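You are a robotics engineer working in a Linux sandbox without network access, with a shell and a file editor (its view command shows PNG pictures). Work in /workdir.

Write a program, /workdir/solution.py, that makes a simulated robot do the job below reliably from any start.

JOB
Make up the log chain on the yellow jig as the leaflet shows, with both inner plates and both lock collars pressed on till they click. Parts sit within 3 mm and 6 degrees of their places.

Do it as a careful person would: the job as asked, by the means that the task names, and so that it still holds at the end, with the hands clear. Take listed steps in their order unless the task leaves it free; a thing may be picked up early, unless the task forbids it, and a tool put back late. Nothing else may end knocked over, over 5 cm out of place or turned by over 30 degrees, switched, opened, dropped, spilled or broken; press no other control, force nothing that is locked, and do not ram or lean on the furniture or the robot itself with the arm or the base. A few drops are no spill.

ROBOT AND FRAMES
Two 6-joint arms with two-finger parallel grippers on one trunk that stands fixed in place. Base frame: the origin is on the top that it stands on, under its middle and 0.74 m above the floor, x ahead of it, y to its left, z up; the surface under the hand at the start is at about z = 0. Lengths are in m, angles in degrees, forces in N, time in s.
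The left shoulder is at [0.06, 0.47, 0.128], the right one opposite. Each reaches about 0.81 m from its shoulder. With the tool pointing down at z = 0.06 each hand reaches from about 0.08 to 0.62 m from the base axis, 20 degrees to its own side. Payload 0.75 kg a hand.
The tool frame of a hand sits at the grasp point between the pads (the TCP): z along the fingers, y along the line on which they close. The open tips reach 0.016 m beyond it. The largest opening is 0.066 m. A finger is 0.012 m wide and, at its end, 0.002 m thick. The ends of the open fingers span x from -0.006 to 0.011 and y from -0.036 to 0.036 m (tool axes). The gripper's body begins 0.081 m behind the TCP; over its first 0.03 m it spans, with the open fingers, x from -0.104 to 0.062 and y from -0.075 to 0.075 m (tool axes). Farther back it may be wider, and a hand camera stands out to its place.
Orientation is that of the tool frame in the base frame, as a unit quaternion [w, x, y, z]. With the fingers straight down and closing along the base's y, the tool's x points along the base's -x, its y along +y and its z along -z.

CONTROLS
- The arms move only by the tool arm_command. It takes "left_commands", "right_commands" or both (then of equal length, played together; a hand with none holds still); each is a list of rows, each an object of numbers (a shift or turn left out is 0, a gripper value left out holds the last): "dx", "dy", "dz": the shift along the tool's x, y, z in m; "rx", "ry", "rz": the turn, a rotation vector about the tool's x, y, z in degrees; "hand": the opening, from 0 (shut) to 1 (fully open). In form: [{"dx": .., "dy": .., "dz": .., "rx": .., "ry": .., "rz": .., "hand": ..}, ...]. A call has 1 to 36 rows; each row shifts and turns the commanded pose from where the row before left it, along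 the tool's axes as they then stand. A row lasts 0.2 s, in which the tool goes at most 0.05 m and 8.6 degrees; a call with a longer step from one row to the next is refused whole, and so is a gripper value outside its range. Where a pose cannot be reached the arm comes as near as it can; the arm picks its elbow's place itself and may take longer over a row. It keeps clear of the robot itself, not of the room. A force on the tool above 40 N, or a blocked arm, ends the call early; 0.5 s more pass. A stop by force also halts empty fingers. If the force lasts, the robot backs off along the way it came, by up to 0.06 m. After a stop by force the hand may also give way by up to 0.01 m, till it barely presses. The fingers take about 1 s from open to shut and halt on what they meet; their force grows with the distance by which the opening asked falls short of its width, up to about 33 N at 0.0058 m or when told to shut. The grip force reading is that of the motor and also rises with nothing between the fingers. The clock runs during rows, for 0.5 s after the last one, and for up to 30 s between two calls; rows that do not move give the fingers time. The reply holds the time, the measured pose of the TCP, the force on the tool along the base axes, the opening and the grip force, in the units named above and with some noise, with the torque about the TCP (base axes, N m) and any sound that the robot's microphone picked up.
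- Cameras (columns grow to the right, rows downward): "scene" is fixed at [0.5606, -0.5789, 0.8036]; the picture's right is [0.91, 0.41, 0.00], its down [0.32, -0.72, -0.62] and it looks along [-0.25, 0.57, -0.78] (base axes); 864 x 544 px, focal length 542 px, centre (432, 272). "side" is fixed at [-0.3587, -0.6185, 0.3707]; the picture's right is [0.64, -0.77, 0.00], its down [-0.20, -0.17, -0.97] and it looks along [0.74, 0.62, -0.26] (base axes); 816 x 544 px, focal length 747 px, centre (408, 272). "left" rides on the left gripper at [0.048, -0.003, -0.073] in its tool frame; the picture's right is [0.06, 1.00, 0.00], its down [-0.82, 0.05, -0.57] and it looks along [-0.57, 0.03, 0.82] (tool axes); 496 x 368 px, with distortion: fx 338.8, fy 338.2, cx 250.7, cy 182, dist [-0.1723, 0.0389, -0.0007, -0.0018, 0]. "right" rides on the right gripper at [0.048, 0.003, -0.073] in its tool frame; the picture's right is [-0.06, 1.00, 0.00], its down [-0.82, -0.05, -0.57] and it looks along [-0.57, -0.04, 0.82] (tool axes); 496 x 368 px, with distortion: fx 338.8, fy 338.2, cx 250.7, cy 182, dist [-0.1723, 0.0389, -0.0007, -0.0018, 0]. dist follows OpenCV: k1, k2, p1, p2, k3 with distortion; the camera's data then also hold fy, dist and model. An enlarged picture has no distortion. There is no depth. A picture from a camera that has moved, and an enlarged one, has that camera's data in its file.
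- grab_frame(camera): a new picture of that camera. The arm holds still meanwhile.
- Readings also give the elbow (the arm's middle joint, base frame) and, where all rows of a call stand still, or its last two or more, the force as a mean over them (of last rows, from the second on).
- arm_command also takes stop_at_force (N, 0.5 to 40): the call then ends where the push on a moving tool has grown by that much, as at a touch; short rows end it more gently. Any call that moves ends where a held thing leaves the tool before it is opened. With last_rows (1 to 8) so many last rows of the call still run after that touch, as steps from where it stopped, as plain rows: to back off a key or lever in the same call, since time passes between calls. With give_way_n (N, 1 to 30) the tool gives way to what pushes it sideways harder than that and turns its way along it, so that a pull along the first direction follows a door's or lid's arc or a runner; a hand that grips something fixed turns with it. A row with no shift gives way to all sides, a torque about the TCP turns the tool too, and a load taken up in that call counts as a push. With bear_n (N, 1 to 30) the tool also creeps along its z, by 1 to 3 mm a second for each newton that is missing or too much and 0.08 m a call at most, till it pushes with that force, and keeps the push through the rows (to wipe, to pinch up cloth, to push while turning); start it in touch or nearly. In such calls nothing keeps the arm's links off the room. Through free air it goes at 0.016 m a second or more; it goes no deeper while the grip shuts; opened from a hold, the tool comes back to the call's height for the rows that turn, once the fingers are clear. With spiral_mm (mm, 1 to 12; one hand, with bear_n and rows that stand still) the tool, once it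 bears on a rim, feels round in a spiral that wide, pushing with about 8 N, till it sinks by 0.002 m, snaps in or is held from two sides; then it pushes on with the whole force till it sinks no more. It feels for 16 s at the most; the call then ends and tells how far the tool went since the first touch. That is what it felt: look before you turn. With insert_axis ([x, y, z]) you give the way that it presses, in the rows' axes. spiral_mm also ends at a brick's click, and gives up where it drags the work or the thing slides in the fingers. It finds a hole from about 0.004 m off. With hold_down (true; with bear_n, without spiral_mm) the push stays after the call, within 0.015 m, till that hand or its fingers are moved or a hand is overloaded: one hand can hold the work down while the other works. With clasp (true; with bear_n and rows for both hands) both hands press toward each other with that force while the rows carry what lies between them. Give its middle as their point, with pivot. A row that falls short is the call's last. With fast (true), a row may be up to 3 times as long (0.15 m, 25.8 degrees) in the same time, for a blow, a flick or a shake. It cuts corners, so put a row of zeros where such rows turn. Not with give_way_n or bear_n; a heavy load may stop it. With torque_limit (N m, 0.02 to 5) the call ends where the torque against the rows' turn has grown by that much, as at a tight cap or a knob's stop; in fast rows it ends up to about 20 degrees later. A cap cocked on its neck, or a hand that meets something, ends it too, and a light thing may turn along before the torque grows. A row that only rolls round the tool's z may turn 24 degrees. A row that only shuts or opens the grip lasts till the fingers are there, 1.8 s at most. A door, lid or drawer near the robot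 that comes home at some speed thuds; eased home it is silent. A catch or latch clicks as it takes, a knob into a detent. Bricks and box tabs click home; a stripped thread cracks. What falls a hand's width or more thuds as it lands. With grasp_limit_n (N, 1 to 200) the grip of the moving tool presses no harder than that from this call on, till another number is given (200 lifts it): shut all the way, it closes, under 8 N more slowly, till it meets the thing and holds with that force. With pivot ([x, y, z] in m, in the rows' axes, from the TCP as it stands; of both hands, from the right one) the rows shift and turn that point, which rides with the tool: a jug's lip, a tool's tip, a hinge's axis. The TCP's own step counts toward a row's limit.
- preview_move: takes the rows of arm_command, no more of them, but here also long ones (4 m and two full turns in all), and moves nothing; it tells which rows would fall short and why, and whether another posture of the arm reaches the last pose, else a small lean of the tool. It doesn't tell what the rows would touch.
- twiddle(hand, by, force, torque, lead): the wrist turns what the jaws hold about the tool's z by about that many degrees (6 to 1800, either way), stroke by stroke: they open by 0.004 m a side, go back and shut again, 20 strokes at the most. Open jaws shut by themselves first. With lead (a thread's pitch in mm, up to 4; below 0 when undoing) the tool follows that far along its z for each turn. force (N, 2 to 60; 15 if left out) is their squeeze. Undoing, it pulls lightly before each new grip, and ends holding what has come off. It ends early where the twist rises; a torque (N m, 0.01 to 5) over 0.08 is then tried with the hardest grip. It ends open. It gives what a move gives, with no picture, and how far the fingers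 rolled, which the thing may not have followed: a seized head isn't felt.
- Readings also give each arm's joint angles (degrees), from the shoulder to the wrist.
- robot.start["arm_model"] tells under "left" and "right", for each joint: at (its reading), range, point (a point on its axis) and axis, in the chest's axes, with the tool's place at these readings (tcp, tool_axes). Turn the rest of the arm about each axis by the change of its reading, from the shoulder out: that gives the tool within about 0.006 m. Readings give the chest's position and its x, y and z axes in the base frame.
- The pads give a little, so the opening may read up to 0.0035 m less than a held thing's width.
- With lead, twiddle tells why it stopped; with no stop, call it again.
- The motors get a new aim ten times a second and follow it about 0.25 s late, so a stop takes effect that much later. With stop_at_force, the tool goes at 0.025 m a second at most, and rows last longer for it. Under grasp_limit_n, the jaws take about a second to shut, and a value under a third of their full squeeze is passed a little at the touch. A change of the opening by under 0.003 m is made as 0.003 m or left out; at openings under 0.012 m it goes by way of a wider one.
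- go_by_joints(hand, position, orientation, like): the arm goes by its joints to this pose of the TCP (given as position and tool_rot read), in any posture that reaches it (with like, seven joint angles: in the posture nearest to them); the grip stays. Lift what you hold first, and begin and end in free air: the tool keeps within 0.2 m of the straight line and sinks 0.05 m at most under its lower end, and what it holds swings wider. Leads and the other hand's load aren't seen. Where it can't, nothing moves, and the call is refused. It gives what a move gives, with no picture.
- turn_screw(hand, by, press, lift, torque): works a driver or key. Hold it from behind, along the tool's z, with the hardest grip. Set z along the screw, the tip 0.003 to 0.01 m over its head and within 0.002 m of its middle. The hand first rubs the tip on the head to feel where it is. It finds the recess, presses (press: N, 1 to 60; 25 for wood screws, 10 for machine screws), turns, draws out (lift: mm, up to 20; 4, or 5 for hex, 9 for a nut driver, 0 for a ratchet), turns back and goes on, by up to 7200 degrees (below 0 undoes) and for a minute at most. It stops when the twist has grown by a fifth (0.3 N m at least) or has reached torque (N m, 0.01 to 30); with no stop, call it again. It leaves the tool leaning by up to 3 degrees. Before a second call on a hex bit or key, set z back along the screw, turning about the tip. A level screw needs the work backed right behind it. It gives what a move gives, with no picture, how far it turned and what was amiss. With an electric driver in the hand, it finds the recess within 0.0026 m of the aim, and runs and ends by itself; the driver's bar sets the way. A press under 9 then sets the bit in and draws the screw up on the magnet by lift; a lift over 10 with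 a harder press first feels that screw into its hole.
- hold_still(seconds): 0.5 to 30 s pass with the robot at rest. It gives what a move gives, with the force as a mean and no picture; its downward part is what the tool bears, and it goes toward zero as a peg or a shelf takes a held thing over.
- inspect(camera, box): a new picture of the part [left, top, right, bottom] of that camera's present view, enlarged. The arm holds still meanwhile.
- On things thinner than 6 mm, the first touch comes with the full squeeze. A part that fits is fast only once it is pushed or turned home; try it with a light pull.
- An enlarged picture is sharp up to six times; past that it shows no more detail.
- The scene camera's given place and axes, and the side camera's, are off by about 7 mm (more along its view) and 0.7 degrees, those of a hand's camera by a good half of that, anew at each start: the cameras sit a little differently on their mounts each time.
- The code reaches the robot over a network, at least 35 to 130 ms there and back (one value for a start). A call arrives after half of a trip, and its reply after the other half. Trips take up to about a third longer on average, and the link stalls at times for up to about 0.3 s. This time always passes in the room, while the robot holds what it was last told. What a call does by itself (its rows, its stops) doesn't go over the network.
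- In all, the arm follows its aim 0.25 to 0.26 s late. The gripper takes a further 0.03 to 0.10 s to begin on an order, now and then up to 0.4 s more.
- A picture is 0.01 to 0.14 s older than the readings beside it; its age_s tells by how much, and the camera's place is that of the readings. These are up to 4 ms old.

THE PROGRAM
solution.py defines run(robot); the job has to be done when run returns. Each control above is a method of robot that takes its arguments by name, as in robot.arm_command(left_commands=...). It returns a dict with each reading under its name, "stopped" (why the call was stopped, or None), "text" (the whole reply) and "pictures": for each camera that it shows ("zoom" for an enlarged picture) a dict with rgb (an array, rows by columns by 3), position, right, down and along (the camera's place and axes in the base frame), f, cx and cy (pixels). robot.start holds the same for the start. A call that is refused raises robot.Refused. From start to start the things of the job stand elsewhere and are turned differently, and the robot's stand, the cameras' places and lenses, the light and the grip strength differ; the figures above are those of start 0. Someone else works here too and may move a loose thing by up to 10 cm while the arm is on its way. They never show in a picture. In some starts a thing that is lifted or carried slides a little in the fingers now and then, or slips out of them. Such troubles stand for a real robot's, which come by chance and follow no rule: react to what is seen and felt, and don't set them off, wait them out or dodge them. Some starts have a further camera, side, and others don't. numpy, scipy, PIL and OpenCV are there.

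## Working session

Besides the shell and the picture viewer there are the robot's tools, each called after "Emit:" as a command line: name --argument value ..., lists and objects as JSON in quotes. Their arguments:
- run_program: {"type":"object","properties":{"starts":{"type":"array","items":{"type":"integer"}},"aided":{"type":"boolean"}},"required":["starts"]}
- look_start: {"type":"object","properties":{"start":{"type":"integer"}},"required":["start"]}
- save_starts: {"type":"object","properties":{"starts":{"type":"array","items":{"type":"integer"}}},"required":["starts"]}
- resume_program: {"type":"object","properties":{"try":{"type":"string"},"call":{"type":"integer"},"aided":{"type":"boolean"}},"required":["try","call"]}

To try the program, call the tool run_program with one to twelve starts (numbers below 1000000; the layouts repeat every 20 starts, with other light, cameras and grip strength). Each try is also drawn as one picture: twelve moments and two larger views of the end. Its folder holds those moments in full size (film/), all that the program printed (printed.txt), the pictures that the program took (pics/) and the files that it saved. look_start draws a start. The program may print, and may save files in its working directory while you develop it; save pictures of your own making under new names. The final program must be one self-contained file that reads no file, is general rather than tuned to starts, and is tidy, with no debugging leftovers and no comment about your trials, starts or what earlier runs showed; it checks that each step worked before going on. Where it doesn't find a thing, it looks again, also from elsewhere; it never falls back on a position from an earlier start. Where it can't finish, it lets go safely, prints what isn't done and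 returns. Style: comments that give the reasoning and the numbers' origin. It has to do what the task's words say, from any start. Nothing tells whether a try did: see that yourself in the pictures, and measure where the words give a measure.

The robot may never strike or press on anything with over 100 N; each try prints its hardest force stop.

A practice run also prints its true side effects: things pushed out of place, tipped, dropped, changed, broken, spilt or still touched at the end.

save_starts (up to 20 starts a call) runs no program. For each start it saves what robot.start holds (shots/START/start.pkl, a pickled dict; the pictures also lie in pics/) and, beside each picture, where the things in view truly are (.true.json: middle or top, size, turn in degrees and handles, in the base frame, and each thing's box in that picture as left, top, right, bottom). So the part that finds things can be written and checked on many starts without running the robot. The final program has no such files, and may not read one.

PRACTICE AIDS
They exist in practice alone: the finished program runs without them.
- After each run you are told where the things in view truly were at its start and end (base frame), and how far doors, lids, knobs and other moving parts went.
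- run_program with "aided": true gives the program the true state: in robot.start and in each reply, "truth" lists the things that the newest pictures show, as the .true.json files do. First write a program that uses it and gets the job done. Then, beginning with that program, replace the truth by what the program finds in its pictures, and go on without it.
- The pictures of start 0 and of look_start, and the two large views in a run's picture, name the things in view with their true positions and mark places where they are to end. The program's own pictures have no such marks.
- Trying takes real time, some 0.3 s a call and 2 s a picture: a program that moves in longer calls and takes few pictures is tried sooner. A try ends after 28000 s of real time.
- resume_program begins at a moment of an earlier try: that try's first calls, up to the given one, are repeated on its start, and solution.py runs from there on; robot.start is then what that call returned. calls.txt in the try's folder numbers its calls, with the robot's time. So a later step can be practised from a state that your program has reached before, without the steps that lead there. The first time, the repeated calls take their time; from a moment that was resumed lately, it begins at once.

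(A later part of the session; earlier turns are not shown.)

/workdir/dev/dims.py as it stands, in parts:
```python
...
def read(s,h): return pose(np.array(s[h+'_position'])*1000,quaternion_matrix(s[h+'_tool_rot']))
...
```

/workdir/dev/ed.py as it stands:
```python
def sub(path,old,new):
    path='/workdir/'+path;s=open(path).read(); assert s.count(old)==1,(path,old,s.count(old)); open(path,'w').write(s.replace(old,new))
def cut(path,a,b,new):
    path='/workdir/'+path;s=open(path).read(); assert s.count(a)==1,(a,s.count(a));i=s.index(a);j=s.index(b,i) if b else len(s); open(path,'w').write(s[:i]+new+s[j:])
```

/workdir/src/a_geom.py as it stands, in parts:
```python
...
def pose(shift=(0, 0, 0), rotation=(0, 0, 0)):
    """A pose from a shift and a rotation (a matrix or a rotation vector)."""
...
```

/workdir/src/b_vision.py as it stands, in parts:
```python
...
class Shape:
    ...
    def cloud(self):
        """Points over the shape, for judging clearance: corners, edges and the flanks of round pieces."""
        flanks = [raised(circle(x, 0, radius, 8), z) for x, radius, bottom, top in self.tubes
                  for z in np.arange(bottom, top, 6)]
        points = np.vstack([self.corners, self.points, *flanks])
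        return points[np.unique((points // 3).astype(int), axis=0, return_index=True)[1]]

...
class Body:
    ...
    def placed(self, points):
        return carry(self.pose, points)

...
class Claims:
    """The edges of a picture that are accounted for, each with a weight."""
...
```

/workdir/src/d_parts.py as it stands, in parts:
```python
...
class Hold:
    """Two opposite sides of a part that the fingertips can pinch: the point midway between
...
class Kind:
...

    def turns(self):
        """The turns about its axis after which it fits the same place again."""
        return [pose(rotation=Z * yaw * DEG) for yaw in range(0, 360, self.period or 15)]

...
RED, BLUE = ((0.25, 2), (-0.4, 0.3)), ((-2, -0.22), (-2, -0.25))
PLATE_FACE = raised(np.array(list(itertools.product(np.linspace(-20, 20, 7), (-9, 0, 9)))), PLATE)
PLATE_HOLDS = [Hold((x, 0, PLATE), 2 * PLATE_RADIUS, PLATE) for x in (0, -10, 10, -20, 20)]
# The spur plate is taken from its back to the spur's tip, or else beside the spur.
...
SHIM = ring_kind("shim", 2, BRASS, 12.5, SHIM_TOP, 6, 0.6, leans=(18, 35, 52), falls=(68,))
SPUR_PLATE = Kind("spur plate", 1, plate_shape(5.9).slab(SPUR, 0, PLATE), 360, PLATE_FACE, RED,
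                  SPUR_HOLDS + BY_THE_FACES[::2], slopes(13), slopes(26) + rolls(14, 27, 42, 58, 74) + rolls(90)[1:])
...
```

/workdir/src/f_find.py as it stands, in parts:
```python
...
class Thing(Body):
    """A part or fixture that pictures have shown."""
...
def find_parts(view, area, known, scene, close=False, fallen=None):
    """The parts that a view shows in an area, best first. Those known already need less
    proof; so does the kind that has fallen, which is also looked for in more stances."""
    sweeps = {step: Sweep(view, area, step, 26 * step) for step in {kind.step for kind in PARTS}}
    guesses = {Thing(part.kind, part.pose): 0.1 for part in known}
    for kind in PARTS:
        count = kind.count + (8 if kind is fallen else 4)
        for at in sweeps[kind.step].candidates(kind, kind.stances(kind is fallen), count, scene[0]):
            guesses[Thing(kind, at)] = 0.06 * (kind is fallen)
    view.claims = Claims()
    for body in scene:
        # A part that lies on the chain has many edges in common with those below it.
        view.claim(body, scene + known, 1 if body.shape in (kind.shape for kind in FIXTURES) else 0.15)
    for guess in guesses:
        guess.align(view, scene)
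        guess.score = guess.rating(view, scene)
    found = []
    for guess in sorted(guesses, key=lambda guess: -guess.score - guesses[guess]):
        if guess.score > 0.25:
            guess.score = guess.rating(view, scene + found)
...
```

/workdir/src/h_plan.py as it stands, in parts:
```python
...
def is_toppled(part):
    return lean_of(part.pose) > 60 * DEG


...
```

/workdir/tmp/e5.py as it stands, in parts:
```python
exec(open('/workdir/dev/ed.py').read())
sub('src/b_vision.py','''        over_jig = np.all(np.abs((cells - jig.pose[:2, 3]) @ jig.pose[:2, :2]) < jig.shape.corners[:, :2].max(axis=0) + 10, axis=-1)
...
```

View /workdir/tmp/a.png

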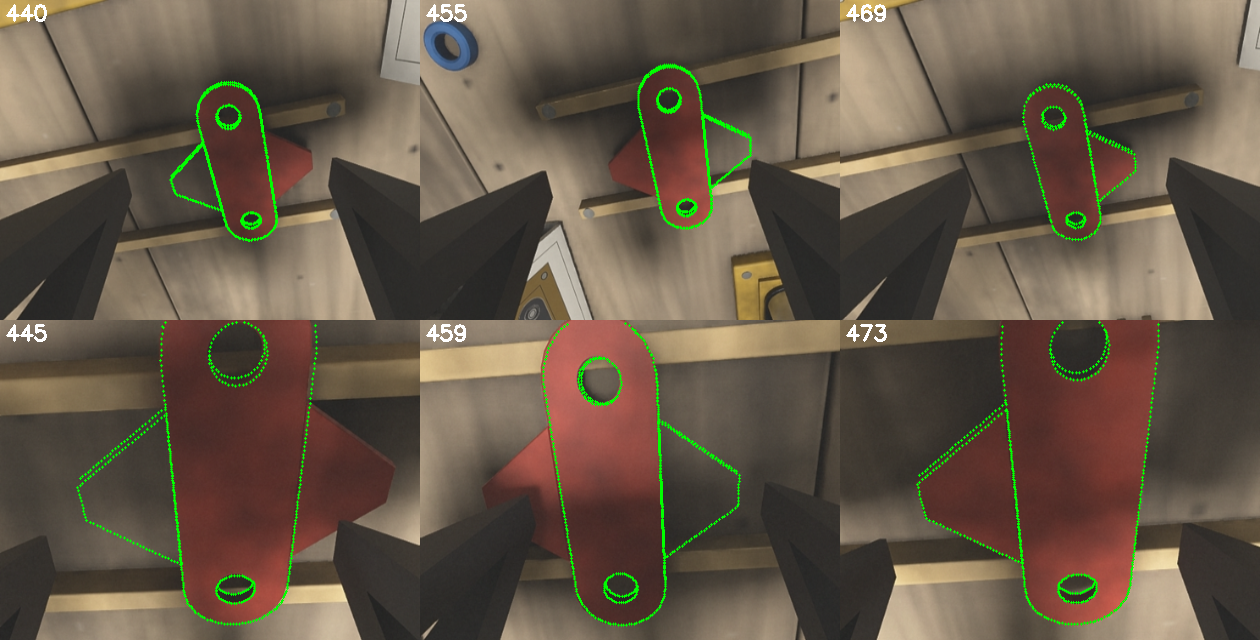

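```bash
cd /workdir; cat src/b_vision.py
```

```text
# ======== Shapes, pictures, and fitting the one to the other

class Shape:
    """A rigid thing in its own frame: convex solids with upright round holes
    (to tell what hides what) and the edges that a picture shows of it."""

    def __init__(self):
        self.solids, self.tubes = [], []
        self.points, self.tangents = np.empty((0, 3)), np.empty((0, 3))
        self.corners = np.empty((0, 3))

    def solid(self, corners, holes=()):
        planes = np.unique(ConvexHull(corners).equations.round(4), axis=0)
        middle = corners.mean(axis=0)
        self.solids.append((planes, holes, corners, middle, np.linalg.norm(corners - middle, axis=1).max()))
        self.corners = np.vstack([self.corners, corners])
        self.reach = np.linalg.norm(self.corners, axis=1).max()
        return self

    def edge(self, line):
        """Sample a polyline about every mm; short ones more densely."""
        line = np.asarray(line, float)
        steps = np.diff(line, axis=0)
        run = np.r_[0, np.cumsum(np.linalg.norm(steps, axis=1))]
        count = max(round(run[-1]), min(48, round(3 * run[-1])))
        at = (np.arange(count) + 0.5) / count * run[-1]
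        i = np.searchsorted(run, at) - 1
        self.points = np.vstack([self.points, line[i] + unit(steps[i]) * (at - run[i])[:, None]])
        self.tangents = np.vstack([self.tangents, unit(steps[i])])
        return self

    def loop(self, outline, z):
        return self.edge(raised(np.vstack([outline, outline[:1]]), z))

    def slab(self, outline, bottom, top, holes=()):
        self.solid(np.vstack([raised(outline, bottom), raised(outline, top)]), holes)
        for z in (bottom, top):
            self.loop(outline, z)
            for x, y, radius in holes:
                self.loop(circle(x, y, radius), z)
        return self

    def turned(self, x, radius, bottom, top, bevel, foot_bevel=0, bore=0, bore_bevel=0):
        """A pin or ring round the upright line through (x, 0)."""
        rims = [(radius, bottom + foot_bevel), (radius, top - bevel), (radius - bevel, top)]
        self.solid(np.vstack([raised(circle(x, 0, r, 20), z) for r, z in rims]), [(x, 0, bore)] if bore else ())
        if bore:
            rims += [(bore + bore_bevel, top), (bore, top - bore_bevel), (bore, bottom + bore_bevel)]
        for r, z in rims:
            self.loop(circle(x, 0, r), z)
        self.tubes.append((x, radius, bottom + foot_bevel, top - bevel))
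        return self

    def cloud(self):
        """Points over the shape, for judging clearance: corners, edges and the flanks of round pieces."""
        flanks = [raised(circle(x, 0, radius, 8), z) for x, radius, bottom, top in self.tubes
                  for z in np.arange(bottom, top, 6)]
        points = np.vstack([self.corners, self.points, *flanks])
        return points[np.unique((points // 3).astype(int), axis=0, return_index=True)[1]]

    def edges_from(self, eye):
        """Edge points and tangents, with the flanks of round pieces as seen from the eye."""
        points, tangents = [self.points], [self.tangents]
        for x, radius, bottom, top in self.tubes:
            away = eye[:2] - (x, 0)
            spread = math.acos(min(1, radius / max(np.linalg.norm(away), 1e-6)))
            heights = np.linspace(bottom, top, 26)[1:-1] if top - bottom > 5 else np.empty(0)
            for angle in (heading(away) - spread, heading(away) + spread):
                points.append(np.outer(heights, Z) + (x + radius * math.cos(angle), radius * math.sin(angle), 0))
                tangents.append(np.tile(Z, (len(heights), 1)))
        return np.vstack(points), np.vstack(tangents)

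    def hides(self, points, eye, margin=-0.08):
        """Which of the lines from the points to the eye pass through the shape.
        The solids are taken a hair smaller, so that none hides its own edges."""
        hidden = np.zeros(len(points), bool)
        rays = eye - points
        for planes, holes, _, middle, radius in self.solids:
            share = np.clip(np.sum((middle - points) * rays, axis=1) / np.sum(rays * rays, axis=1), 0, 1)
            near = np.flatnonzero(~hidden & (np.linalg.norm(points + share[:, None] * rays - middle, axis=1)
                                             < radius + max(margin, 0)))
            if not len(near):
                continue
            height = points[near] @ planes[:, :3].T + planes[:, 3] - margin
            slope = rays[near] @ planes[:, :3].T
            slope[np.abs(slope) < 1e-9] = 1e-9
            crossing = -height / slope
            enter = np.maximum(np.where(slope < 0, crossing, 0).max(axis=1), 0)
            leave = np.minimum(np.where(slope > 0, crossing, 1).min(axis=1), 1)
            hit = enter < leave
            for x, y, bore in holes:
                ends = [np.linalg.norm(points[near, :2] + t[:, None] * rays[near, :2] - (x, y), axis=1)
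                        for t in (enter, leave)]
                hit &= np.maximum(*ends) > bore - margin
            hidden[near[hit]] = True
        return hidden


def circle(x, y, radius, sides=48):
    angles = np.arange(sides) * 2 * math.pi / sides
    return np.c_[x + radius * np.cos(angles), y + radius * np.sin(angles)]


def rectangle(x0, x1, y0, y1):
    return np.array([[x0, y0], [x1, y0], [x1, y1], [x0, y1]], float)


def stadium(half_pitch, radius, sides=10):
    angles = np.linspace(-math.pi / 2, math.pi / 2, sides + 1)
    end = np.c_[half_pitch + radius * np.cos(angles), radius * np.sin(angles)]
    return np.vstack([end, -end])


def raised(outline, z):
    return np.c_[outline, np.full(len(outline), float(z))]


def sureness(shift, degrees):
    """The information matrix of a pose with these standard deviations."""
    return np.diag(1 / np.r_[np.ones(3) * shift, np.ones(3) * degrees * DEG] ** 2)


def level_sureness(shift, degrees):
    """The same for a thing that can only slide and turn on what it lies on."""
    return sureness([shift, shift, 0.01], [0.01, 0.01, degrees])


class Body:
    """A shape at a pose."""

    def __init__(self, shape, at):
        self.shape, self.pose = shape, at

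    def hides(self, points, eye, **how):
        back = inverse(self.pose)
        return self.shape.hides(carry(back, points), carry(back, eye), **how)

    def may_hide(self, other, eye):
        """Whether the balls round the two bodies overlap as seen from the eye."""
        rays = [body.pose[:3, 3] - eye for body in (self, other)]
        spread = sum(math.asin(min(1, body.shape.reach / np.linalg.norm(ray))) for body, ray in zip((self, other), rays))
        return spread > 90 * DEG or unit(rays[0]) @ unit(rays[1]) > math.cos(spread)

    def placed(self, points):
        return carry(self.pose, points)

    def distance(self, points, enough):
        """How far the nearest of the points is from the body (a little too low near its corners)."""
        local = carry(inverse(self.pose), points)
        return min((planes[:, :3] @ local.T + planes[:, 3:]).max(axis=0).min(initial=enough)
                   for planes, *_ in self.shape.solids)


class Room:
    """The bodies that a hand has to keep clear of."""

    def __init__(self, bodies):
        self.cloud = np.vstack([np.empty((0, 3)), *(body.placed(body.shape.cloud) for body in bodies)])
        self.planes, boxes = [], []
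        for body in bodies:
            for planes, _, corners, *_ in body.shape.solids:
                self.planes.append(planes @ inverse(body.pose))
                boxes.append([body.placed(corners).min(axis=0), body.placed(corners).max(axis=0)])
        self.boxes = np.reshape(boxes, (-1, 2, 3))

    def clearance(self, bodies, enough=20, floor=0.0):
        """What doesn't rise above the floor is left out: the fingertips may come down on that."""
        least = enough
        for body in bodies:
            points = body.placed(body.shape.cloud)
            low, high = points.min(axis=0) - max(least, 1), points.max(axis=0) + max(least, 1)
            low[2] = max(low[2], floor + 1.2)
            near = np.all((self.boxes[:, 0] < high) & (self.boxes[:, 1] > low), axis=1)
            for planes in itertools.compress(self.planes, near):
                least = min(least, (planes[:, :3] @ points.T + planes[:, 3:]).max(axis=0).min())
            if near.any():
                least = body.distance(self.cloud[np.all((self.cloud < high) & (self.cloud > low), axis=1)], least)
        return least


def lowest(bodies):
    return min(body.placed(body.shape.corners)[:, 2].min() for body in bodies)


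class Claims:
    """The edges of a picture that are accounted for, each with a weight."""

    def __init__(self):
        self.tree, self.weights = cKDTree(np.empty((0, 4))), []

    @staticmethod
    def marks(pixels, normals):
        """Edge points as vectors that lie 1 apart at 2.6 pixels or at 40 degrees, so a crossing edge is another one."""
        doubled = (normals @ (1, 1j)) ** 2 / (2 * math.sin(40 * DEG))
        return np.c_[pixels / 2.6, doubled.real, doubled.imag]

    def add(self, pixels, normals, weight):
        self.tree = cKDTree(np.vstack([self.tree.data, self.marks(pixels, normals)]))
        self.weights = np.r_[self.weights, np.full(len(pixels), weight)]

    def weights_at(self, pixels, normals):
        """Zero where no edge is claimed."""
        return np.r_[self.weights, 0][self.tree.query(self.marks(pixels, normals), distance_upper_bound=1)[1]]


class View:
    """An undistorted picture and the pose of its camera (x right, y down, z along)."""

    def __init__(self, picture, at, table=None):
        self.rgb, self.pose = picture["rgb"], at
        self.table = table                   # the table's colour in this camera
        # Pixel centres lie at half numbers in the camera's data, at whole ones in the array.
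        self.f, self.centre = picture["f"], np.array([picture["cx"], picture["cy"]]) - 0.5
        self.size = np.array(self.rgb.shape[1::-1])
        smooth = cv2.GaussianBlur(self.rgb.astype(np.float32), (0, 0), 0.7)
        self.gx = cv2.Sobel(smooth, cv2.CV_32F, 1, 0, scale=1 / 8)
        self.gy = cv2.Sobel(smooth, cv2.CV_32F, 0, 1, scale=1 / 8)
        # Most of a picture is flat, so the median gradient measures its grain.
        self.grain = max(float(np.median(np.linalg.norm(self.gx[::3, ::3], axis=2))), 0.5)
        self.blinds = []                     # bodies that only hide: the fingers
        self.claims = Claims()
        self.blurred = {}

    @property
    def eye(self):
        return self.pose[:3, 3]

    def project(self, points):
        local = carry(inverse(self.pose), points)
        return local[..., :2] / np.maximum(local[..., 2:], 1) * self.f + self.centre

    def rays(self, pixels):
        flat = (np.asarray(pixels, float) - self.centre) / self.f
        return np.concatenate([flat, np.ones_like(flat[..., :1])], axis=-1) @ self.pose[:3, :3].T

    def on_level(self, pixels, z):
        rays = self.rays(pixels)
        return self.eye + rays * ((z - self.pose[2, 3]) / rays[..., 2:])

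    def from_above(self, corner, size, z, step=1.0):
        """The picture laid on a level: an array indexed [x, y] from that corner on,
        and which of it the camera sees past the fingers."""
        first = carry(inverse(self.pose), [*corner, z])
        local = (first + step * np.arange(size[0])[:, None, None] * self.pose[0, :3]).astype(np.float32) \
            + (step * np.arange(size[1])[:, None] * self.pose[1, :3]).astype(np.float32)
        pixels = local[..., :2] / np.maximum(local[..., 2:], 1) * np.float32(self.f) + self.centre.astype(np.float32)
        free = np.ones(self.rgb.shape[:2], np.uint8)
        for blind in self.blinds:
            for _, _, corners, *_ in blind.shape.solids:
                outline = cv2.convexHull(self.project(blind.placed(corners)).astype(np.int32))
                cv2.polylines(cv2.fillConvexPoly(free, outline, 0), [outline], True, 0, 5)
        if step not in self.blurred:
            fineness = step * self.f / np.linalg.norm(self.eye - self.on_level(self.centre, 0))
            self.blurred[step] = cv2.GaussianBlur(self.rgb, (0, 0), max(0.6, 0.5 * fineness)).astype(np.float32)
        return (cv2.remap(self.blurred[step], pixels, None, cv2.INTER_LINEAR, borderMode=cv2.BORDER_REPLICATE),
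                cv2.remap(free, pixels, None, cv2.INTER_NEAREST) > 0)

    def footprint(self, area, margin=0):
        """The rectangle of an area that a hand's camera sees, without the far and slanting part."""
        corners = self.on_level(np.array([[0, 0], [1, 0], [1, 0.7], [0, 0.7]]) * self.size, 0)[:, :2]
        return np.clip([corners.min(axis=0) - margin, corners.max(axis=0) + margin], *area)

    def table_colour(self, area):
        image, seen = self.from_above(area[0], ((area[1] - area[0]) / 5).astype(int), 0, 5)
        return np.median(image[seen], axis=0)

    def holds(self, pixels, border=3):
        return np.all((pixels > border) & (pixels < self.size - 1 - border), axis=-1)

    def visible_edges(self, body, scene, spacing=5):
        """Points of the body's edges that the camera can see, about so many pixels
        apart: in the body's frame, in the picture, their normals there, and what
        share they are of those that it would see with nothing in the way."""
        eye = self.eye
        own_eye = carry(inverse(body.pose), eye)
        points, tangents = body.shape.edges_from(own_eye)
        every = max(1, round(spacing * np.linalg.norm(own_eye) / self.f))
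        points, tangents = points[::every], tangents[::every]
        facing = ~body.shape.hides(points, own_eye)
        world = body.placed(points)
        pixels = self.project(world)
        seen = np.flatnonzero(facing & self.holds(pixels))
        for other in scene:
            if other is not body and other.may_hide(body, eye):
                seen = seen[~other.hides(world[seen], eye)]
        for blind in self.blinds:
            seen = seen[~blind.hides(world[seen], eye, margin=0.6)]
        along = unit(self.project(carry(body.pose, points[seen] + 0.1 * tangents[seen])) - pixels[seen])
        return points[seen], pixels[seen], along[:, ::-1] * (1, -1), len(seen) / max(facing.sum(), 1)

    def contrast(self, pixels, normals, reach):
        """How steeply the colour changes across an edge, in units of the grain,
        at each half pixel along its normal."""
        offsets = np.arange(-2 * reach, 2 * reach + 1) / 2
        along = normals[:, ::-1] * (-1, 1)
        line = pixels[:, None] + offsets[:, None] * normals[:, None]
        gx = gy = 0
        for shift in (-2, 0, 2):
            where = (line + shift * along[:, None]).astype(np.float32)
            gx = gx + cv2.remap(self.gx, where, None, cv2.INTER_CUBIC) / 3
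            gy = gy + cv2.remap(self.gy, where, None, cv2.INTER_CUBIC) / 3
        across, lengthwise = (np.linalg.norm(gx * d[:, None, :1] + gy * d[:, None, 1:], axis=2)
                              for d in (normals, along))
        return offsets, across / self.grain, lengthwise / self.grain

    def edge_candidates(self, pixels, normals, reach):
        """For each point the four likeliest edges along its normal: offset and weight."""
        offsets, across, lengthwise = self.contrast(pixels, normals, reach)
        before, peak, after = across[:, :-2], across[:, 1:-1], across[:, 2:]
        found = (peak > before) & (peak >= after)
        where = offsets[1:-1] + 0.25 * (after - before) / np.maximum(2 * peak - before - after, 1e-6) * found
        # An edge counts half at 2.5 grains, and less if it runs across the model's.
        strength = np.maximum(peak - 1.5 * lengthwise[:, 1:-1], 0) * found
        weight = strength ** 3 / (strength ** 3 + 2.5 ** 3)
        best = np.argsort(-weight * np.exp(-(where / reach) ** 2), axis=1)[:, :4]
        return np.take_along_axis(where, best, 1), np.take_along_axis(weight, best, 1)

    def support(self, body, scene):
        """The share of the body's visible edges that the picture shows, and the share that is visible."""
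        _, pixels, normals, visible = self.visible_edges(body, scene)
        if len(pixels) < 8:
            return 0.0, 0.0
        where, weight = self.edge_candidates(pixels, normals, 3)
        hits = np.max(weight * np.exp(-0.5 * (where / 0.9) ** 2), axis=1)
        claimed = self.claims.weights_at(pixels, normals)
        hits *= claimed == 0
        # The four directions count about alike, so long straight sides can't outvote the rest.
        directions = np.round(np.arctan2(*normals.T) / (45 * DEG)).astype(int) % 4
        counts = np.bincount(directions, np.where(claimed, claimed, 1), 4) + len(hits) / 100
        return float(np.average(np.bincount(directions, hits, 4) / counts, weights=counts ** 0.3)), visible

    def claim(self, body, scene, weight=1.0):
        """Put the body's edges down to it. They speak for nothing else, and against it with this weight."""
        self.claims.add(*self.visible_edges(body, scene, 1)[1:3], weight)

    def tinted(self, rgb, tint):
        """Which of these colours have the tint: ranges of red over green and of green
        over blue, as logarithms and taken against the table, which undoes the colour cast."""
        chroma = -np.diff(np.log(rgb + 8.0) - np.log(self.table + 8.0))
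        return np.all((chroma > np.array(tint)[:, 0]) & (chroma < np.array(tint)[:, 1]), axis=-1) | (rgb[..., 1] > 245)

    def colours(self, points):
        return cv2.remap(self.rgb, self.project(points).astype(np.float32)[None], None, cv2.INTER_LINEAR)[0]


def fit(views, scene, free, used=None, reaches=(8, 3)):
    """Move what is free until the edges of the bodies in `used` (default: the
    scene) lie on the pictures'. `free` maps a body, or a view for its camera,
    to the information matrix of its present pose. Returns the information
    that the pictures alone gave, six rows for each of `free` in turn."""
    start = {thing: thing.pose.copy() for thing in free}
    columns = {thing: slice(6 * i, 6 * i + 6) for i, thing in enumerate(free)}
    prior = block_diag(*free.values())
    gained = np.zeros_like(prior)
    for reach in reaches:
        found = []
        for view, body in itertools.product(views, scene if used is None else used):
            points, pixels, normals, _ = view.visible_edges(body, scene)
            if not len(points):
                continue
            to_camera = inverse(view.pose) @ body.pose
            local = carry(to_camera, points)
            pull = np.c_[normals, -np.sum(normals * local[:, :2], axis=1) / local[:, 2]] * view.f / local[:, 2:]
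            slope = np.zeros((len(points), len(prior)))
            if view in free:
                slope[:, columns[view]] = -np.c_[pull, np.cross(local, pull)]
            if body in free:
                own = pull @ to_camera[:3, :3]
                slope[:, columns[body]] = np.c_[own, np.cross(points, own)]
            found.append((slope, *view.edge_candidates(pixels, normals, reach)))
        if not found:
            break
        slope, where, weight = map(np.vstack, zip(*found))
        drift = np.concatenate([six(inverse(start[thing]) @ thing.pose) for thing in free])
        step = np.zeros(len(prior))
        # Each point is shared out among its candidates, ever more narrowly.
        for width in np.geomspace(reach / 2, max(0.6, reach / 8), 12):
            share = weight * np.exp(-0.5 * ((where - (slope @ step)[:, None]) / width) ** 2)
            share /= share.sum(axis=1, keepdims=True) + 0.25
            # Neighbouring points err together, so each counts as good to twice the width.
            share /= (2 * width) ** 2
            gained = slope.T @ (slope * share.sum(axis=1)[:, None])
            step = np.linalg.solve(gained + prior, slope.T @ np.sum(share * where, axis=1) - prior @ drift)
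        for thing in free:
            thing.pose = thing.pose @ pose(step[columns[thing]][:3], step[columns[thing]][3:])
    return gained


class Sweep:
    """A search for shapes over a rectangle of the table, on a grid of the given step."""

    def __init__(self, view, area, step, margin):
        self.view, self.step, self.margin = view, step, math.ceil(margin / step)
        self.corner = area[0]
        self.size = np.ceil((area[1] - area[0]) / step).astype(int) + 1
        self.middle = np.r_[area.mean(axis=0), 0]
        self.fields = {}

    def field(self, z):
        """The picture's edges laid on a level, as complex numbers of at most unit size
        at twice their normal's angle: those along a model's edge add up, others cancel."""
        if z not in self.fields:
            image, seen = self.view.from_above(self.corner - self.margin * self.step,
                                               self.size + 2 * self.margin, z, self.step)
            slopes = cv2.Sobel(image, cv2.CV_32F, 0, 1) + 1j * cv2.Sobel(image, cv2.CV_32F, 1, 0)
            field = np.einsum("ijk,ijk->ij", slopes, slopes)
            # An edge counts half where it is three times as steep as the wood's usual grain.
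            usual = np.median(np.abs(field[seen][::3])) if seen.any() else 0
            self.fields[z] = (field / (np.abs(field) + 9 * usual + 10) * seen).astype(np.complex64)
        return self.fields[z]

    def match(self, kind, stance):
        """At each place of the grid, the share of the kind's edges that the picture shows."""
        shape = kind.shape
        eye = self.view.eye - self.middle
        points, tangents = shape.edges_from(carry(inverse(stance), eye))
        every = max(1, len(points) // 100)
        points, tangents = points[::every], tangents[::every]
        seen = ~shape.hides(points, carry(inverse(stance), eye))
        points, tangents = carry(stance, points[seen]), tangents[seen] @ stance[:3, :3].T
        # Points slide along their line of sight on to a few levels.
        rays = (eye - points) / (eye - points)[:, 2:]
        levels = np.round(points[:, 2] / (4 * self.step)) * 4 * self.step
        cells = np.round((points + rays * (levels - points[:, 2])[:, None])[:, :2] / self.step).astype(int)
        along = unit((tangents - rays * tangents[:, 2:])[:, :2])
        weights = -(along @ (1, -1j)).astype(np.complex64) ** 2
        total = np.zeros(self.size, np.complex64)
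        # With their mean taken off, the wood's parallel lines score nothing; nor would a rail's.
        weights -= weights.mean() * bool(kind.holds)
        for z, (i, j), weight in zip(levels, np.clip(cells + self.margin, 0, 2 * self.margin), weights):
            total += self.field(z)[i:i + self.size[0], j:j + self.size[1]] * weight
        return total.real / len(points)

    def candidates(self, kind, stances, count, jig):
        """The poses of the best matches that lie apart. Only over the jig can a thing lie higher than on it."""
        scores, which = np.zeros(self.size, np.float32), np.zeros(self.size, int)
        cells = self.corner + self.step * np.stack(np.indices(self.size), axis=-1)
        from_jig = np.abs((cells - jig.pose[:2, 3]) @ jig.pose[:2, :2])
        over_jig = np.all(from_jig < jig.shape.corners[:, :2].max(axis=0) + 10, axis=-1)
        for i, stance in enumerate(stances):
            match = self.match(kind, stance) * (over_jig | (lowest([Body(kind.shape, stance)]) < 14))
            which[match > scores] = i
            scores = np.maximum(scores, match)
        if kind.tint:
            image, _ = self.view.from_above(self.corner, self.size, 8, self.step)
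            near = cv2.blur(self.view.tinted(image, kind.tint).astype(np.float32), (int(2 * kind.radius / self.step),) * 2)
            scores *= np.minimum(near / 0.12, 1)
        for _ in range(count):
            i, j = np.unravel_index(scores.argmax(), scores.shape)
            if scores[i, j] < 0.2:
                return
            yield pose([*cells[i, j], 0]) @ stances[which[i, j]]
            scores[max(i - 5, 0):i + 6, max(j - 5, 0):j + 6] = 0
```

```bash
cd /workdir; grep -n "\.face" src/*.py; sed -n '/^def best_draw/,/^def /p' src/h_plan.py; cat tmp/t_close.py; cat tmp/close2_new.txt | tail -20
```

```text
src/d_parts.py:76:        self.face, self.tint, self.holds, self.leans, self.falls = np.array(face), tint, holds, leans, falls
src/f_find.py:32:            face = self.placed(self.kind.face)
src/f_find.py:67:            top = self.kind.face.mean(axis=0)
src/h_plan.py:223:    top = cloud[cloud[:, 2] > cloud[:, 2].max() - 1] if is_toppled(part) else part.placed(part.kind.face)
def best_draw(bench, part):
    """How to set both fingertips on a part that can't be taken, and draw it to where it can."""
    room, cloud = bench.room([part]), part.placed(part.shape.cloud)
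    top = cloud[cloud[:, 2] > cloud[:, 2].max() - 1] if is_toppled(part) else part.placed(part.kind.face)
    touch = Hold(top.mean(axis=0), PRESSING_GAP if part.kind.period else 2 * part.kind.radius - 7, 0)
    tools = [grip_pose(Body(part.shape, pose()), touch, yaw, tilt, 0, 0)
             for yaw in range(0, 360, 15) for tilt in range(-30, 31, 10)]
    best = Draw(math.inf, *[None] * 4)
    for way_cost, shift, sinking in sorted(drawing_ways(bench, room, part), key=lambda way: way[0]):
        for arm, tool in itertools.product(bench.arms, tools):
            path = [pose((shift - Z * sinking) * share) @ tool for share in (0, 0.25, 0.5, 1)]
            cost = way_cost + max(posture_cost(arm, at, 20 + RUN_UP) for at in path[::3]) if way_cost < best.cost else math.inf
            if cost < best.cost:
                cost += max(crowding_cost(room, at, touch.width, fingertip_height(at, touch.width) + sinking) for at in path)
                best = min(best, Draw(cost, arm, tool, touch.width, shift), key=lambda draw: draw.cost)
    if not best.arm:
        raise Setback("no hand can get at it")
    return best


def laying_poses(arm, place):
import sys,time
exec(open('/workdir/dev/boot.py').read());exec(open('dev/data.py').read())
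K={k.name:k for k in PARTS+FIXTURES}
def bench_of(c):
    B=Bench.__new__(Bench);B.arms=[];B.jig=Body(JIG,c['jig']);B.fixtures=[Thing(K[k],p) for k,p in c['fix']];B.chain=[Thing(K[k],p) for k,p in c['chain']];B.loose=[];B.vain_eyes=[]
    for k,p,s,e in c['loose']: t=Thing(K[k],p);t.score,t.evidence=s,e;B.loose.append(t)
    v=View(dict(c['pic'],rgb=cv2.imdecode(c['pic']['rgb'],1)),c['pose'],c['table']);v.blinds=[Body(finger_shape(round(c['gap'],1)),c['tool'])]
    B.close_view=lambda *a,**k:v
    return B,v
def one(c):
    B,v=bench_of(c);part=B.loose[c['target']];m0=part.middle.copy();l0=lean_of(part.pose)/DEG;t=time.process_time();before=list(B.loose)
    try: B.look_closely(part,1,1);ok=True
    except Setback: ok=False
    t=time.process_time()-t;s=''
    near=[p for p in B.loose if p is part or p not in before]
    tr=min([(apart(T[1],m0),T) for T in c['truth'] if T[0]==part.kind.name],key=lambda x:x[0],default=None)
    flag=not ok
    for p in near:
        T=min([T for T in c['truth'] if T[0]==p.kind.name],key=lambda T:apart(T[1],p.middle),default=None)
        mid=middle(p.kind,p.pose);l=lean_of(p.pose)/DEG
        if T is None: s+=f' [{p.kind.name} FALSE? {p.middle.round()} {p.score%1:.2f}]';flag=True;continue
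        tl=min(T[2],180-T[2]);d=mid-T[1]
        flag|=abs(d[2])>2.5 or abs(l-tl)>5 or np.hypot(*d[:2])>6
        s+=f' [{"" if p is part else "NEW "+p.kind.name} {p.score%1:.2f} d{d.round(1)} lean {l:.0f}/{tl:.0f}]'
    return flag,f"{c['run']}:{c['call']} {part.kind.name} was {m0.round()} l{l0:.0f} "+('' if ok else f'REJECT true {tr and (round(tr[0]),tr[1][1].round(),tr[1][2])}')+s+f' {t:.1f}s',t
if __name__=='__main__':
    C=pickle.load(open(sys.argv[1],'rb'))
    if len(sys.argv)>2: C=[c for c in C if any(f"{c['run']}:{c['call']}".startswith(a) for a in sys.argv[2:])]
    import multiprocessing as mp
    with mp.Pool(2) as P: R=P.map(one,C,4)
    for f,s,t in R:
        if f or len(sys.argv)>2: print(s)
    print(len(R),'cpu mean %.1f'%np.mean([r[2] for r in R]));open('tmp/close_all.txt','w').write('\n'.join(r[1] for r in R))
019_start20:359 inner plate was [ 336. -276.   -2.] l1 REJECT true (20, array([ 355., -268.,   14.]), 0) [NEW inner plate 0.77 d[-0.3 -0.2  0. ] lean 0/0] [NEW spur plate 0.69 d[ 0.1 -0.3  0. ] lean 0/0] 2.4s
020_start30:343 shim was [383. -80.  12.] l20  [ 0.65 d[ 3.1 -1.3 -5.6] lean 28/21] 1.9s
020_start30:354 shim was [383. -80.  12.] l21  [ 0.66 d[ 3.  -1.4 -5.8] lean 26/21] 1.8s
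020_start30:366 shim was [382. -80.  12.] l20  [ 0.65 d[ 2.9 -1.2 -5.6] lean 27/21] 1.9s
020_start30:377 shim was [382. -80.  13.] l21  [ 0.65 d[ 3.  -1.  -5.7] lean 27/21] 1.7s
020_start30:388 shim was [382. -80.  13.] l21  [ 0.65 d[ 2.9 -1.1 -5.7] lean 27/21] 1.8s
020_start30:399 shim was [383. -80.  13.] l21  [ 0.64 d[ 1.3 -0.8 -2.6] lean 21/21] 1.8s
020_start35:283 inner plate was [537.  78.  35.] l22 REJECT true (342, array([ 343., -204.,   14.]), 0) 2.5s
020_start37:293 inner plate was [ 535. -174.   22.] l27 REJECT true (189, array([ 361., -248.,   14.]), 0) 3.7s
020_start37:299 inner plate was [ 360. -248.   14.] l0 REJECT true (0, array([ 361., -248.,   14.]), 0) 4.7s
020_start37:307 inner plate was [ 361. -248.   14.] l0 REJECT true (0, array([ 361., -248.,   14.]), 0) 4.6s
020_start37:311 inner plate was [ 534. -175.   23.] l27 REJECT true (188, array([ 361., -248.,   14.]), 0) 3.8s
020_start37:390 shim was [322.  92.  13.] l0 REJECT true (2, array([320.,  93.,  13.]), 0) 3.6s
020_start41:197 pin link was [241. 118.  28.] l0 REJECT true (33, array([273., 116.,  36.]), 16) [NEW pin link 0.75 d[ 0.6  0.3 -0.1] lean 16/16] 2.5s
020_start41:243 bush link was [ 90. 107.  18.] l0 REJECT true (56, array([ 98., 163.,  17.]), 0) [NEW bush link 0.66 d[-0.2  0.9  0.5] lean 0/0] 3.4s
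456 cpu mean 1.2
```

```bash
cd /workdir; cat > tmp/e1.py <<'EOF'
exec(open('/workdir/dev/ed.py').read())
sub('src/d_parts.py','''    def turns(self):
        """The turns about its axis''','''    @property
    def top(self):
        """The middle of its face."""
        return self.face[0] * Z

    def turns(self):
        """The turns about its axis''')
sub('src/d_parts.py','''PLATE_HOLDS = [Hold(''','''# All but the spur looks the same after half a turn, so three quarters of that plate's points lie on the spur.
SPUR_FACE = np.vstack([PLATE_FACE[1::3], PLATE_FACE * (0.3, 0.6, 1) + Y * 26])
PLATE_HOLDS = [Hold(''')
sub('src/d_parts.py','360, PLATE_FACE, RED','360, SPUR_FACE, RED')
sub('src/f_find.py','top = self.kind.face.mean(axis=0)','top = self.kind.top')
sub('src/h_plan.py','''    top = cloud[cloud[:, 2] > cloud[:, 2].max() - 1] if is_toppled(part) else part.placed(part.kind.face)
    touch = Hold(top.mean(axis=0), ''','''    top = cloud[cloud[:, 2] > cloud[:, 2].max() - 1].mean(axis=0) if is_toppled(part) else part.placed(part.kind.top)
    touch = Hold(top, ''')
sub('src/f_find.py','''    view.claims = Claims()
    for body in scene:
        # A part''','''    # The sweep goes by edges, and a shadow's may pass for the spur's: that plate is tried both ways round.
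    guesses |= {Thing(SPUR_PLATE, guess.pose @ pose(rotation=Z * math.pi)): bonus
                for guess, bonus in guesses.items() if guess.kind is SPUR_PLATE}
    view.claims = Claims()
    for body in scene:
        # A part''')
EOF
python3 tmp/e1.py; cat mk.sh; cat dev/boot.py; cat dev/data.py
```

```text
#!/bin/bash
cd /workdir; cat src/*.py dev/harness.py "$@" > solution.py; python3 -c "import solution"; rm -rf __pycache__
import glob as _g
for _f in sorted(_g.glob('/workdir/src/*.py')): exec(open(_f).read())
exec(open('/workdir/dev/tools.py').read())
def runs13(): return sorted(glob.glob('/workdir/runs/01[23]_start*'),key=lambda r:int(r.split('start')[1]))
def open_run(run):
    log=load(run);notes=pickle.load(open(run+'/notes.pkl','rb'))
    class R: start=log[0][2]
    arms={}
    for n in notes:
        if n[1]=='errors':
            a=Arm(R,n[2]);a.adopt(n[3]);arms[n[2]]=a;jig=n[4]
    return log,notes,arms,jig
def hand_view(log,a,i,q):
    v=View(log[i][2]['pictures']['zoom'],a.tool(q)@a.mount);v.q=q;v.blinds=[Body(finger_shape(66),a.tool(q))];return v
def true_jig(truth):
    t=[t for t in truth if t['name']=='sanding arbor'][0]
    return pose([t['centre'][0]*1000+50,t['centre'][1]*1000+400,0],-Z*90*DEG)
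def true_body(t):
    c=np.array(t['centre'])*1000;S=SHAPES[t['name']];mid=(S.corners.min(0)+S.corners.max(0))/2
    b=Body(S,pose(c,Z*t['yaw']*DEG)@pose(-mid));b.name=t['name'];b.tilt=t['tilt']
    if t['tilt']==0: b.pose[2,3]=t['foot_top_z'][0]*1000
    return b
def all_truth(log,notes):
    seen={}
    for t in log[0][2]['truth']+sum([n[2] for n in notes if n[1]=='scene'],[]): seen[t['name'],round(t['centre'][0]*1000),round(t['centre'][1]*1000)]=t
    return list(seen.values())
def true_jig(truth):
    t=[t for t in truth if t['name']=='sanding arbor'][0]
    return pose([t['centre'][0]*1000+50,t['centre'][1]*1000+405,0],-Z*90*DEG)
def scene_views(log,notes):
    return [View(p,camera_pose(p)) for p in [log[n[0]][2]['pictures']['zoom'] for n in notes if n[1]=='scene']]
NAME={'pin link':PIN_LINK,'bush link':BUSH_LINK,'chain roller':ROLLER,'inner plate':INNER_PLATE,'brass shim':SHIM,'spur plate':SPUR_PLATE,'lock collar':COLLAR}
SHAPES={k:v.shape for k,v in NAME.items()}
def middle(kind,T): return carry(T,(kind.shape.corners.min(0)+kind.shape.corners.max(0))/2)
def open2(run):
    log=load(run);notes=pickle.load(open(run+'/notes.pkl','rb'));tab={n[2]:n[5] for n in notes if n[1]=='errors'};V={}
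    st=[n[6] for n in notes if n[1]=='errors']
    for n in notes:
        if n[1]=='look':
            v=View(log[n[0]][2]['pictures']['zoom'],n[3],tab.get(n[2]));v.blinds=[Body(finger_shape(round(n[5],1)),n[4])];v.side=n[2];V[n[0]]=v
        if n[1]=='scene':
            v=View(log[n[0]][2]['pictures']['zoom'],n[2],st[0] if st else None);v.side='scene';V[n[0]]=v
    jig=[Body(JIG,n[4]) for n in notes if n[1]=='errors']
    return log,notes,V,jig[0] if jig else None
def survey_views(notes,V):
    out=[]
    for n in notes:
        if n[1]=='errors': out+=[V[i] for i in V if n[0]<i<=n[0]+15 and V[i].side==n[2]][:7]
    return out
def state(run,call):
    """bench snapshot at or before a call"""
    class L0: pass
    SH=[JIG,*PARTS,*FIXTURES,*[k.shape for k in PARTS+FIXTURES],*[h for k in PARTS for h in k.holds]]
    class Up(pickle.Unpickler):
        def persistent_load(s,i): return None if i=='L' else globals()[i[1:]] if isinstance(i,str) else SH[i]
    n=max(k for k in (int(f.split('_')[-1][:-4]) for f in glob.glob(run+'/state_*.pkl')) if k<=call)
    return Up(open(f'{run}/state_{n}.pkl','rb')).load()
```

```bash
cd /workdir; ls tmp/*.py | tr '\n' ' '; cat dev/harness.py; ls runs | tail -50 | tr '\n' ' '
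```

```text
tmp/an1.py tmp/d1.py tmp/d2.py tmp/d3.py tmp/d4.py tmp/d5.py tmp/d6.py tmp/d7.py tmp/d_close.py tmp/d_close2.py tmp/d_close3.py tmp/d_ver.py tmp/e1.py tmp/e2.py tmp/e3.py tmp/e4.py tmp/e5.py tmp/e6.py tmp/e7.py tmp/f.py tmp/j.py tmp/j2.py tmp/k1.py tmp/k2.py tmp/k3.py tmp/k4.py tmp/k5.py tmp/m.py tmp/mk_close.py tmp/mk_hand.py tmp/mk_last.py tmp/mk_sv.py tmp/mk_ver.py tmp/mont.py tmp/r.py tmp/res.py tmp/t.py tmp/t1.py tmp/t2.py tmp/t22.py tmp/t22b.py tmp/t22c.py tmp/t3.py tmp/t4.py tmp/t5.py tmp/t6.py tmp/t7.py tmp/t8.py tmp/t_110.py tmp/t_110b.py tmp/t_111.py tmp/t_111b.py tmp/t_111c.py tmp/t_112.py tmp/t_133.py tmp/t_139.py tmp/t_139b.py tmp/t_146.py tmp/t_152.py tmp/t_152b.py tmp/t_43.py tmp/t_aim.py tmp/t_al2.py tmp/t_align.py tmp/t_c2.py tmp/t_close.py tmp/t_d1.py tmp/t_draw.py tmp/t_drops.py tmp/t_far.py tmp/t_free.py tmp/t_free2.py tmp/t_fx.py tmp/t_g.py tmp/t_h1.py tmp/t_last.py tmp/t_lean.py tmp/t_near.py tmp/t_reach.py tmp/t_res.py tmp/t_s2.py tmp/t_shim.py tmp/t_side.py tmp/t_stop.py tmp/t_sv.py tmp/t_sv0.py tmp/t_sv2.py tmp/t_sv3.py tmp/t_ver.py tmp/t_ver2.py tmp/t_walls.py tmp/t_x.py tmp/v1.py tmp/w1.py tmp/w2.py tmp/w3.py import pickle,time,traceback
np.set_printoptions(precision=2,suppress=True,linewidth=200)
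class Log:
    def __init__(s,robot):
        s.f=open('trace.txt','w'); s.r=robot; s.log=[]; s.start=robot.start; s.last=robot.start; s.add('start',{},robot.start); s.Refused=robot.Refused; s.notes=[]; s.truth=robot.start.get('truth')
    def add(s,name,k,r):
        q=dict(r); q['pictures']={c:dict(p,rgb=cv2.imencode('.png',p['rgb'])[1]) for c,p in r.get('pictures',{}).items() if name in('start','inspect','grab_frame')}
        s.log.append((name,k,q))
        if r.get('truth'): s.truth=r['truth']
    def note(s,*a): s.notes.append((len(s.log)-1,)+a)
    def say(s,*a): print(len(s.log)-1,'%.0fs'%s.last.get('clock',0),*['%.2f'%x if isinstance(x,float) else x for x in a],file=s.f,flush=True)
    def __getattr__(s,name):
        def f(**k):
            r=getattr(s.r,name)(**k)
            s.add(name,k,r)
            if 'left_position' in r: s.last=r
            return r
        return f
    def save(s): pickle.dump(s.log,open('log.pkl','wb'));pickle.dump(s.notes,open('notes.pkl','wb'))
def after(cls,name,hook):
    f=getattr(cls,name)
    def g(*a,**k):
        r=f(*a,**k);hook(r,*a,**k);return r
    setattr(cls,name,g)
def _photo(v,t,*a):
    n=len(L.log)-1;p=L.log[n][2]['pictures']['zoom'];p['rgb']=cv2.imencode('.png',v.rgb)[1]
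    while L.log[n-1][0]=='inspect' and L.log[n-1][1]==L.log[n][1]: n-=1;L.log[n][2]['pictures']={}
after(Arm,'look',lambda v,a,*_:L.note('look',a.side,v.pose,a.tool(),a.gap))
after(Bench,'scene_view',lambda v,*_:v and L.note('scene',v.pose))
after(Bench,'calibrate',lambda r,b,a:(L.note('errors',a.side,a.errors,b.jig.pose,a.table,b.scene.table),L.say('calibrated',a.side,len(a.sightings),np.linalg.norm(a.misses(a.errors),axis=1).max())))
def before(cls,name,hook):
    f=getattr(cls,name)
    def g(*a,**k): hook(*a,**k);return f(*a,**k)
    setattr(cls,name,g)
def traced(name,hook):
    f=globals()[name]
    def g(*a,**k):
        t=time.process_time();r=f(*a,**k);hook(r,time.process_time()-t,*a,**k);return r
    globals()[name]=g
traced('photograph',_photo)
traced('best_draw',lambda r,t,b,p:L.say('draw',p.kind.name,p.middle.round(),round(lean_of(p.pose)/DEG),r.cost,r.arm.side,'lean',round(lean_of(r.tool)/DEG),r.shift,'cpu',t))
after(Arm,'wipe',lambda r,a,*x:L.say(' wiped',a.tool()[:3,3]))
import inspect as _i,os,sys
def caller(): return _i.stack(0)[3].function
SHARED={id(o):n for n,o in enumerate([JIG,*PARTS,*FIXTURES,*[k.shape for k in PARTS+FIXTURES],*[h for k in PARTS for h in k.holds]])}
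SHAREDL=[JIG,*PARTS,*FIXTURES,*[k.shape for k in PARTS+FIXTURES],*[h for k in PARTS for h in k.holds]]
class Pk(pickle.Pickler):
    def persistent_id(s,o):
        if isinstance(o,Log): return 'L'
        if id(o) in SHARED: return SHARED[id(o)]
        if isinstance(o,type) and o.__name__ in globals() and globals()[o.__name__] is o: return 'c'+o.__name__
class Up(pickle.Unpickler):
    def persistent_load(s,i): return L if i=='L' else globals()[i[1:]] if isinstance(i,str) else SHAREDL[i]
def snapshot(bench):
    for a in bench.arms: a.reply={k:v for k,v in a.reply.items() if k!='pictures'}
    bench.scene.gx=bench.scene.gy=None;bench.scene.rgb=None;bench.scene.claims=None
    Pk(open('state_%d.pkl'%(len(L.log)-1),'wb')).dump(bench)
before(Job,'advance',lambda j,s:(snapshot(j.bench),L.say('=== advance',s[0].kind.name,len(s))))
traced('best_grip',lambda r,t,b,arms,parts,*a,**k:caller() in('best_spot','drawing_ways') or L.say('grip',*((r.cost,r.arm.side,r.part.middle.round(),'lean',round(lean_of(r.tool)/DEG),'partlean',round(lean_of(r.part.pose)/DEG),'gap',r.gap,'tips',fingertip_height(r.tool,r.hold.width),'q',(r.arm.joints(r.tool)/DEG).round()) if r else (None,)),'cpu',t))
traced('best_placing',lambda r,t,*a,**k:caller()=='best_grip' or L.say('placing',r and (round(r.cost,2),r.slot.seat()[:3,3].round())))
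traced('best_spot',lambda r,t,*a,**k:L.say('spot',r[:3,3].round(),round(lean_of(r)/DEG),'cpu',t))
after(Arm,'settle',lambda r,a,*x,**k:L.say(' settle',r))
after(Arm,'lower',lambda r,a,s,g,*x,**k:L.say(' lower short',r,'miss',a.miss(g,[PINCH]),'F',a.force))
after(Arm,'wiggle',lambda r,a,g,*x,**k:L.say(' wiggle',x[0],'at',a.tool()[:3,3]-g[:3,3],'F',a.force))
after(Arm,'set_gap',lambda r,a,g:L.say(' gap',g,'->',a.gap,a.reply[a.side+'_grasp_force']))
after(Job,'check_hand',lambda r,j,a,v,**k:(L.say(' in hand',j.held_rating,a.in_hand[:3,3],a.in_hand[:3,2]/DEG,'gap',a.gap),L.note('held',a.held.kind.name,a.in_hand)))
after(Job,'check_chain',lambda r,j,v:(L.say(' chain',v.support(j.bench.jig,j.bench.chain)[0],np.array([v.support(p,j.bench.chain)[0] for p in j.bench.chain[-3:]]),'drift',carry(r,j.bench.jig.pose[:3,3]+Z*50)-j.bench.jig.pose[:3,3]-Z*50,turn_of(r)/DEG),L.note('chain',v.pose,[(p.kind.name,p.pose) for p in j.bench.chain])))
def _sight(r,j,a,slot,spin):
    P=carry(a.in_hand,[(x,0,0) for x in (ENDS if slot.kind.period else (0,))]);L.say(' sight off',(carry(a.tool(),P)-carry(r,P)).ravel())
after(Job,'sight',_sight)
Job.verdict=property(None,lambda j,v:L.say(' verify',v[0],v[1][:3],v[1][3:]/DEG))
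after(Bench,'search',lambda r,b,k,n:L.say('found',[(p.middle.round(),round(lean_of(p.pose)/DEG),round(p.score,2)) for p in b.parts(k)]))
def print(*a,**k):
    import builtins
    builtins.print(*a,**k)
    if 'file' not in k and 'L' in globals(): L.say('!!!',*a)
after(Bench,'examine',lambda r,b,v,area,close=None,**k:(L.note('loose',[(p.kind.name,p.pose,p.score,p.evidence) for p in b.loose]),close and L.say(' close',[(p.kind.name[:6],round(p.score-1,2),*p.middle.round(1).tolist(),round(lean_of(p.pose)/DEG)) for p in b.loose if np.all((p.middle[:2]>area[0])&(p.middle[:2]<area[1]))])))
def _add(r,s,name,k,rep):
    t=rep.get('text','')
    if any(w in t for w in('click','thud','crack','sound','hear')) or rep.get('stopped'): s.say('  ##',rep.get('stopped'),[l for l in t.split('\n') if any(w in l for w in('click','thud','crack','sound','hear'))])
after(Log,'add',_add)
traced('best_press',lambda r,t,*a:L.say('press with',r[0].side,'lean',round(lean_of(r[1])/DEG)))
after(Arm,'press',lambda r,a,g:L.say(' pressed',a.clicked,'at',a.tool()[:3,3]-g[:3,3],'F',a.force))
after(Job,'last_look',lambda r,j,g:L.say(' last look',None if r is None else r[:3,3]-g.tool[:3,3]))
_run=run
RESUME=None
def resumed(L):
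    B=Up(open(RESUME,'rb')).load();J=Job(B)
    B.searches=getattr(B,"searches",0);B.vain_eyes=getattr(B,"vain_eyes",[])
    for a in B.arms: a.clicked=False;a.misfits=getattr(a,'misfits',0)
    for p in B.loose+B.chain: p.sight=getattr(p,'sight',Z)
    try:
        for slots in leaflet_steps(B): J.fill([s for s in slots if not any(p.kind is s.kind and apart(p.pose[:3,3],s.seat()[:3,3])<10 for p in B.chain)])
    except Setback as e: print('gave up',e)
    J.withdraw()
def run(robot):
    global L
    L=Log(robot);t=time.time();c=time.process_time()
    try: (resumed if RESUME else _run)(L)
    except Exception as e: L.say(traceback.format_exc());print('CRASH',repr(e))
    L.save();print('real %.0f cpu %.0f'%(time.time()-t,time.process_time()-c))
024_start111 025_start110 026_start105 026_start111 026_start112 026_start113 026_start114 026_start115 026_start116 026_start117 026_start118 026_start119 026_start120 026_start121 027_start122 027_start123 027_start124 027_start125 027_start126 027_start127 027_start128 027_start129 027_start130 027_start131 027_start132 027_start133 028_start133 028_start134 028_start135 028_start136 028_start137 028_start138 028_start139 028_start140 028_start141 028_start142 028_start143 028_start144 029_start145 029_start146 029_start147 029_start148 029_start149 029_start150 029_start151 029_start152 029_start153 029_start154 029_start155 029_start156 
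```

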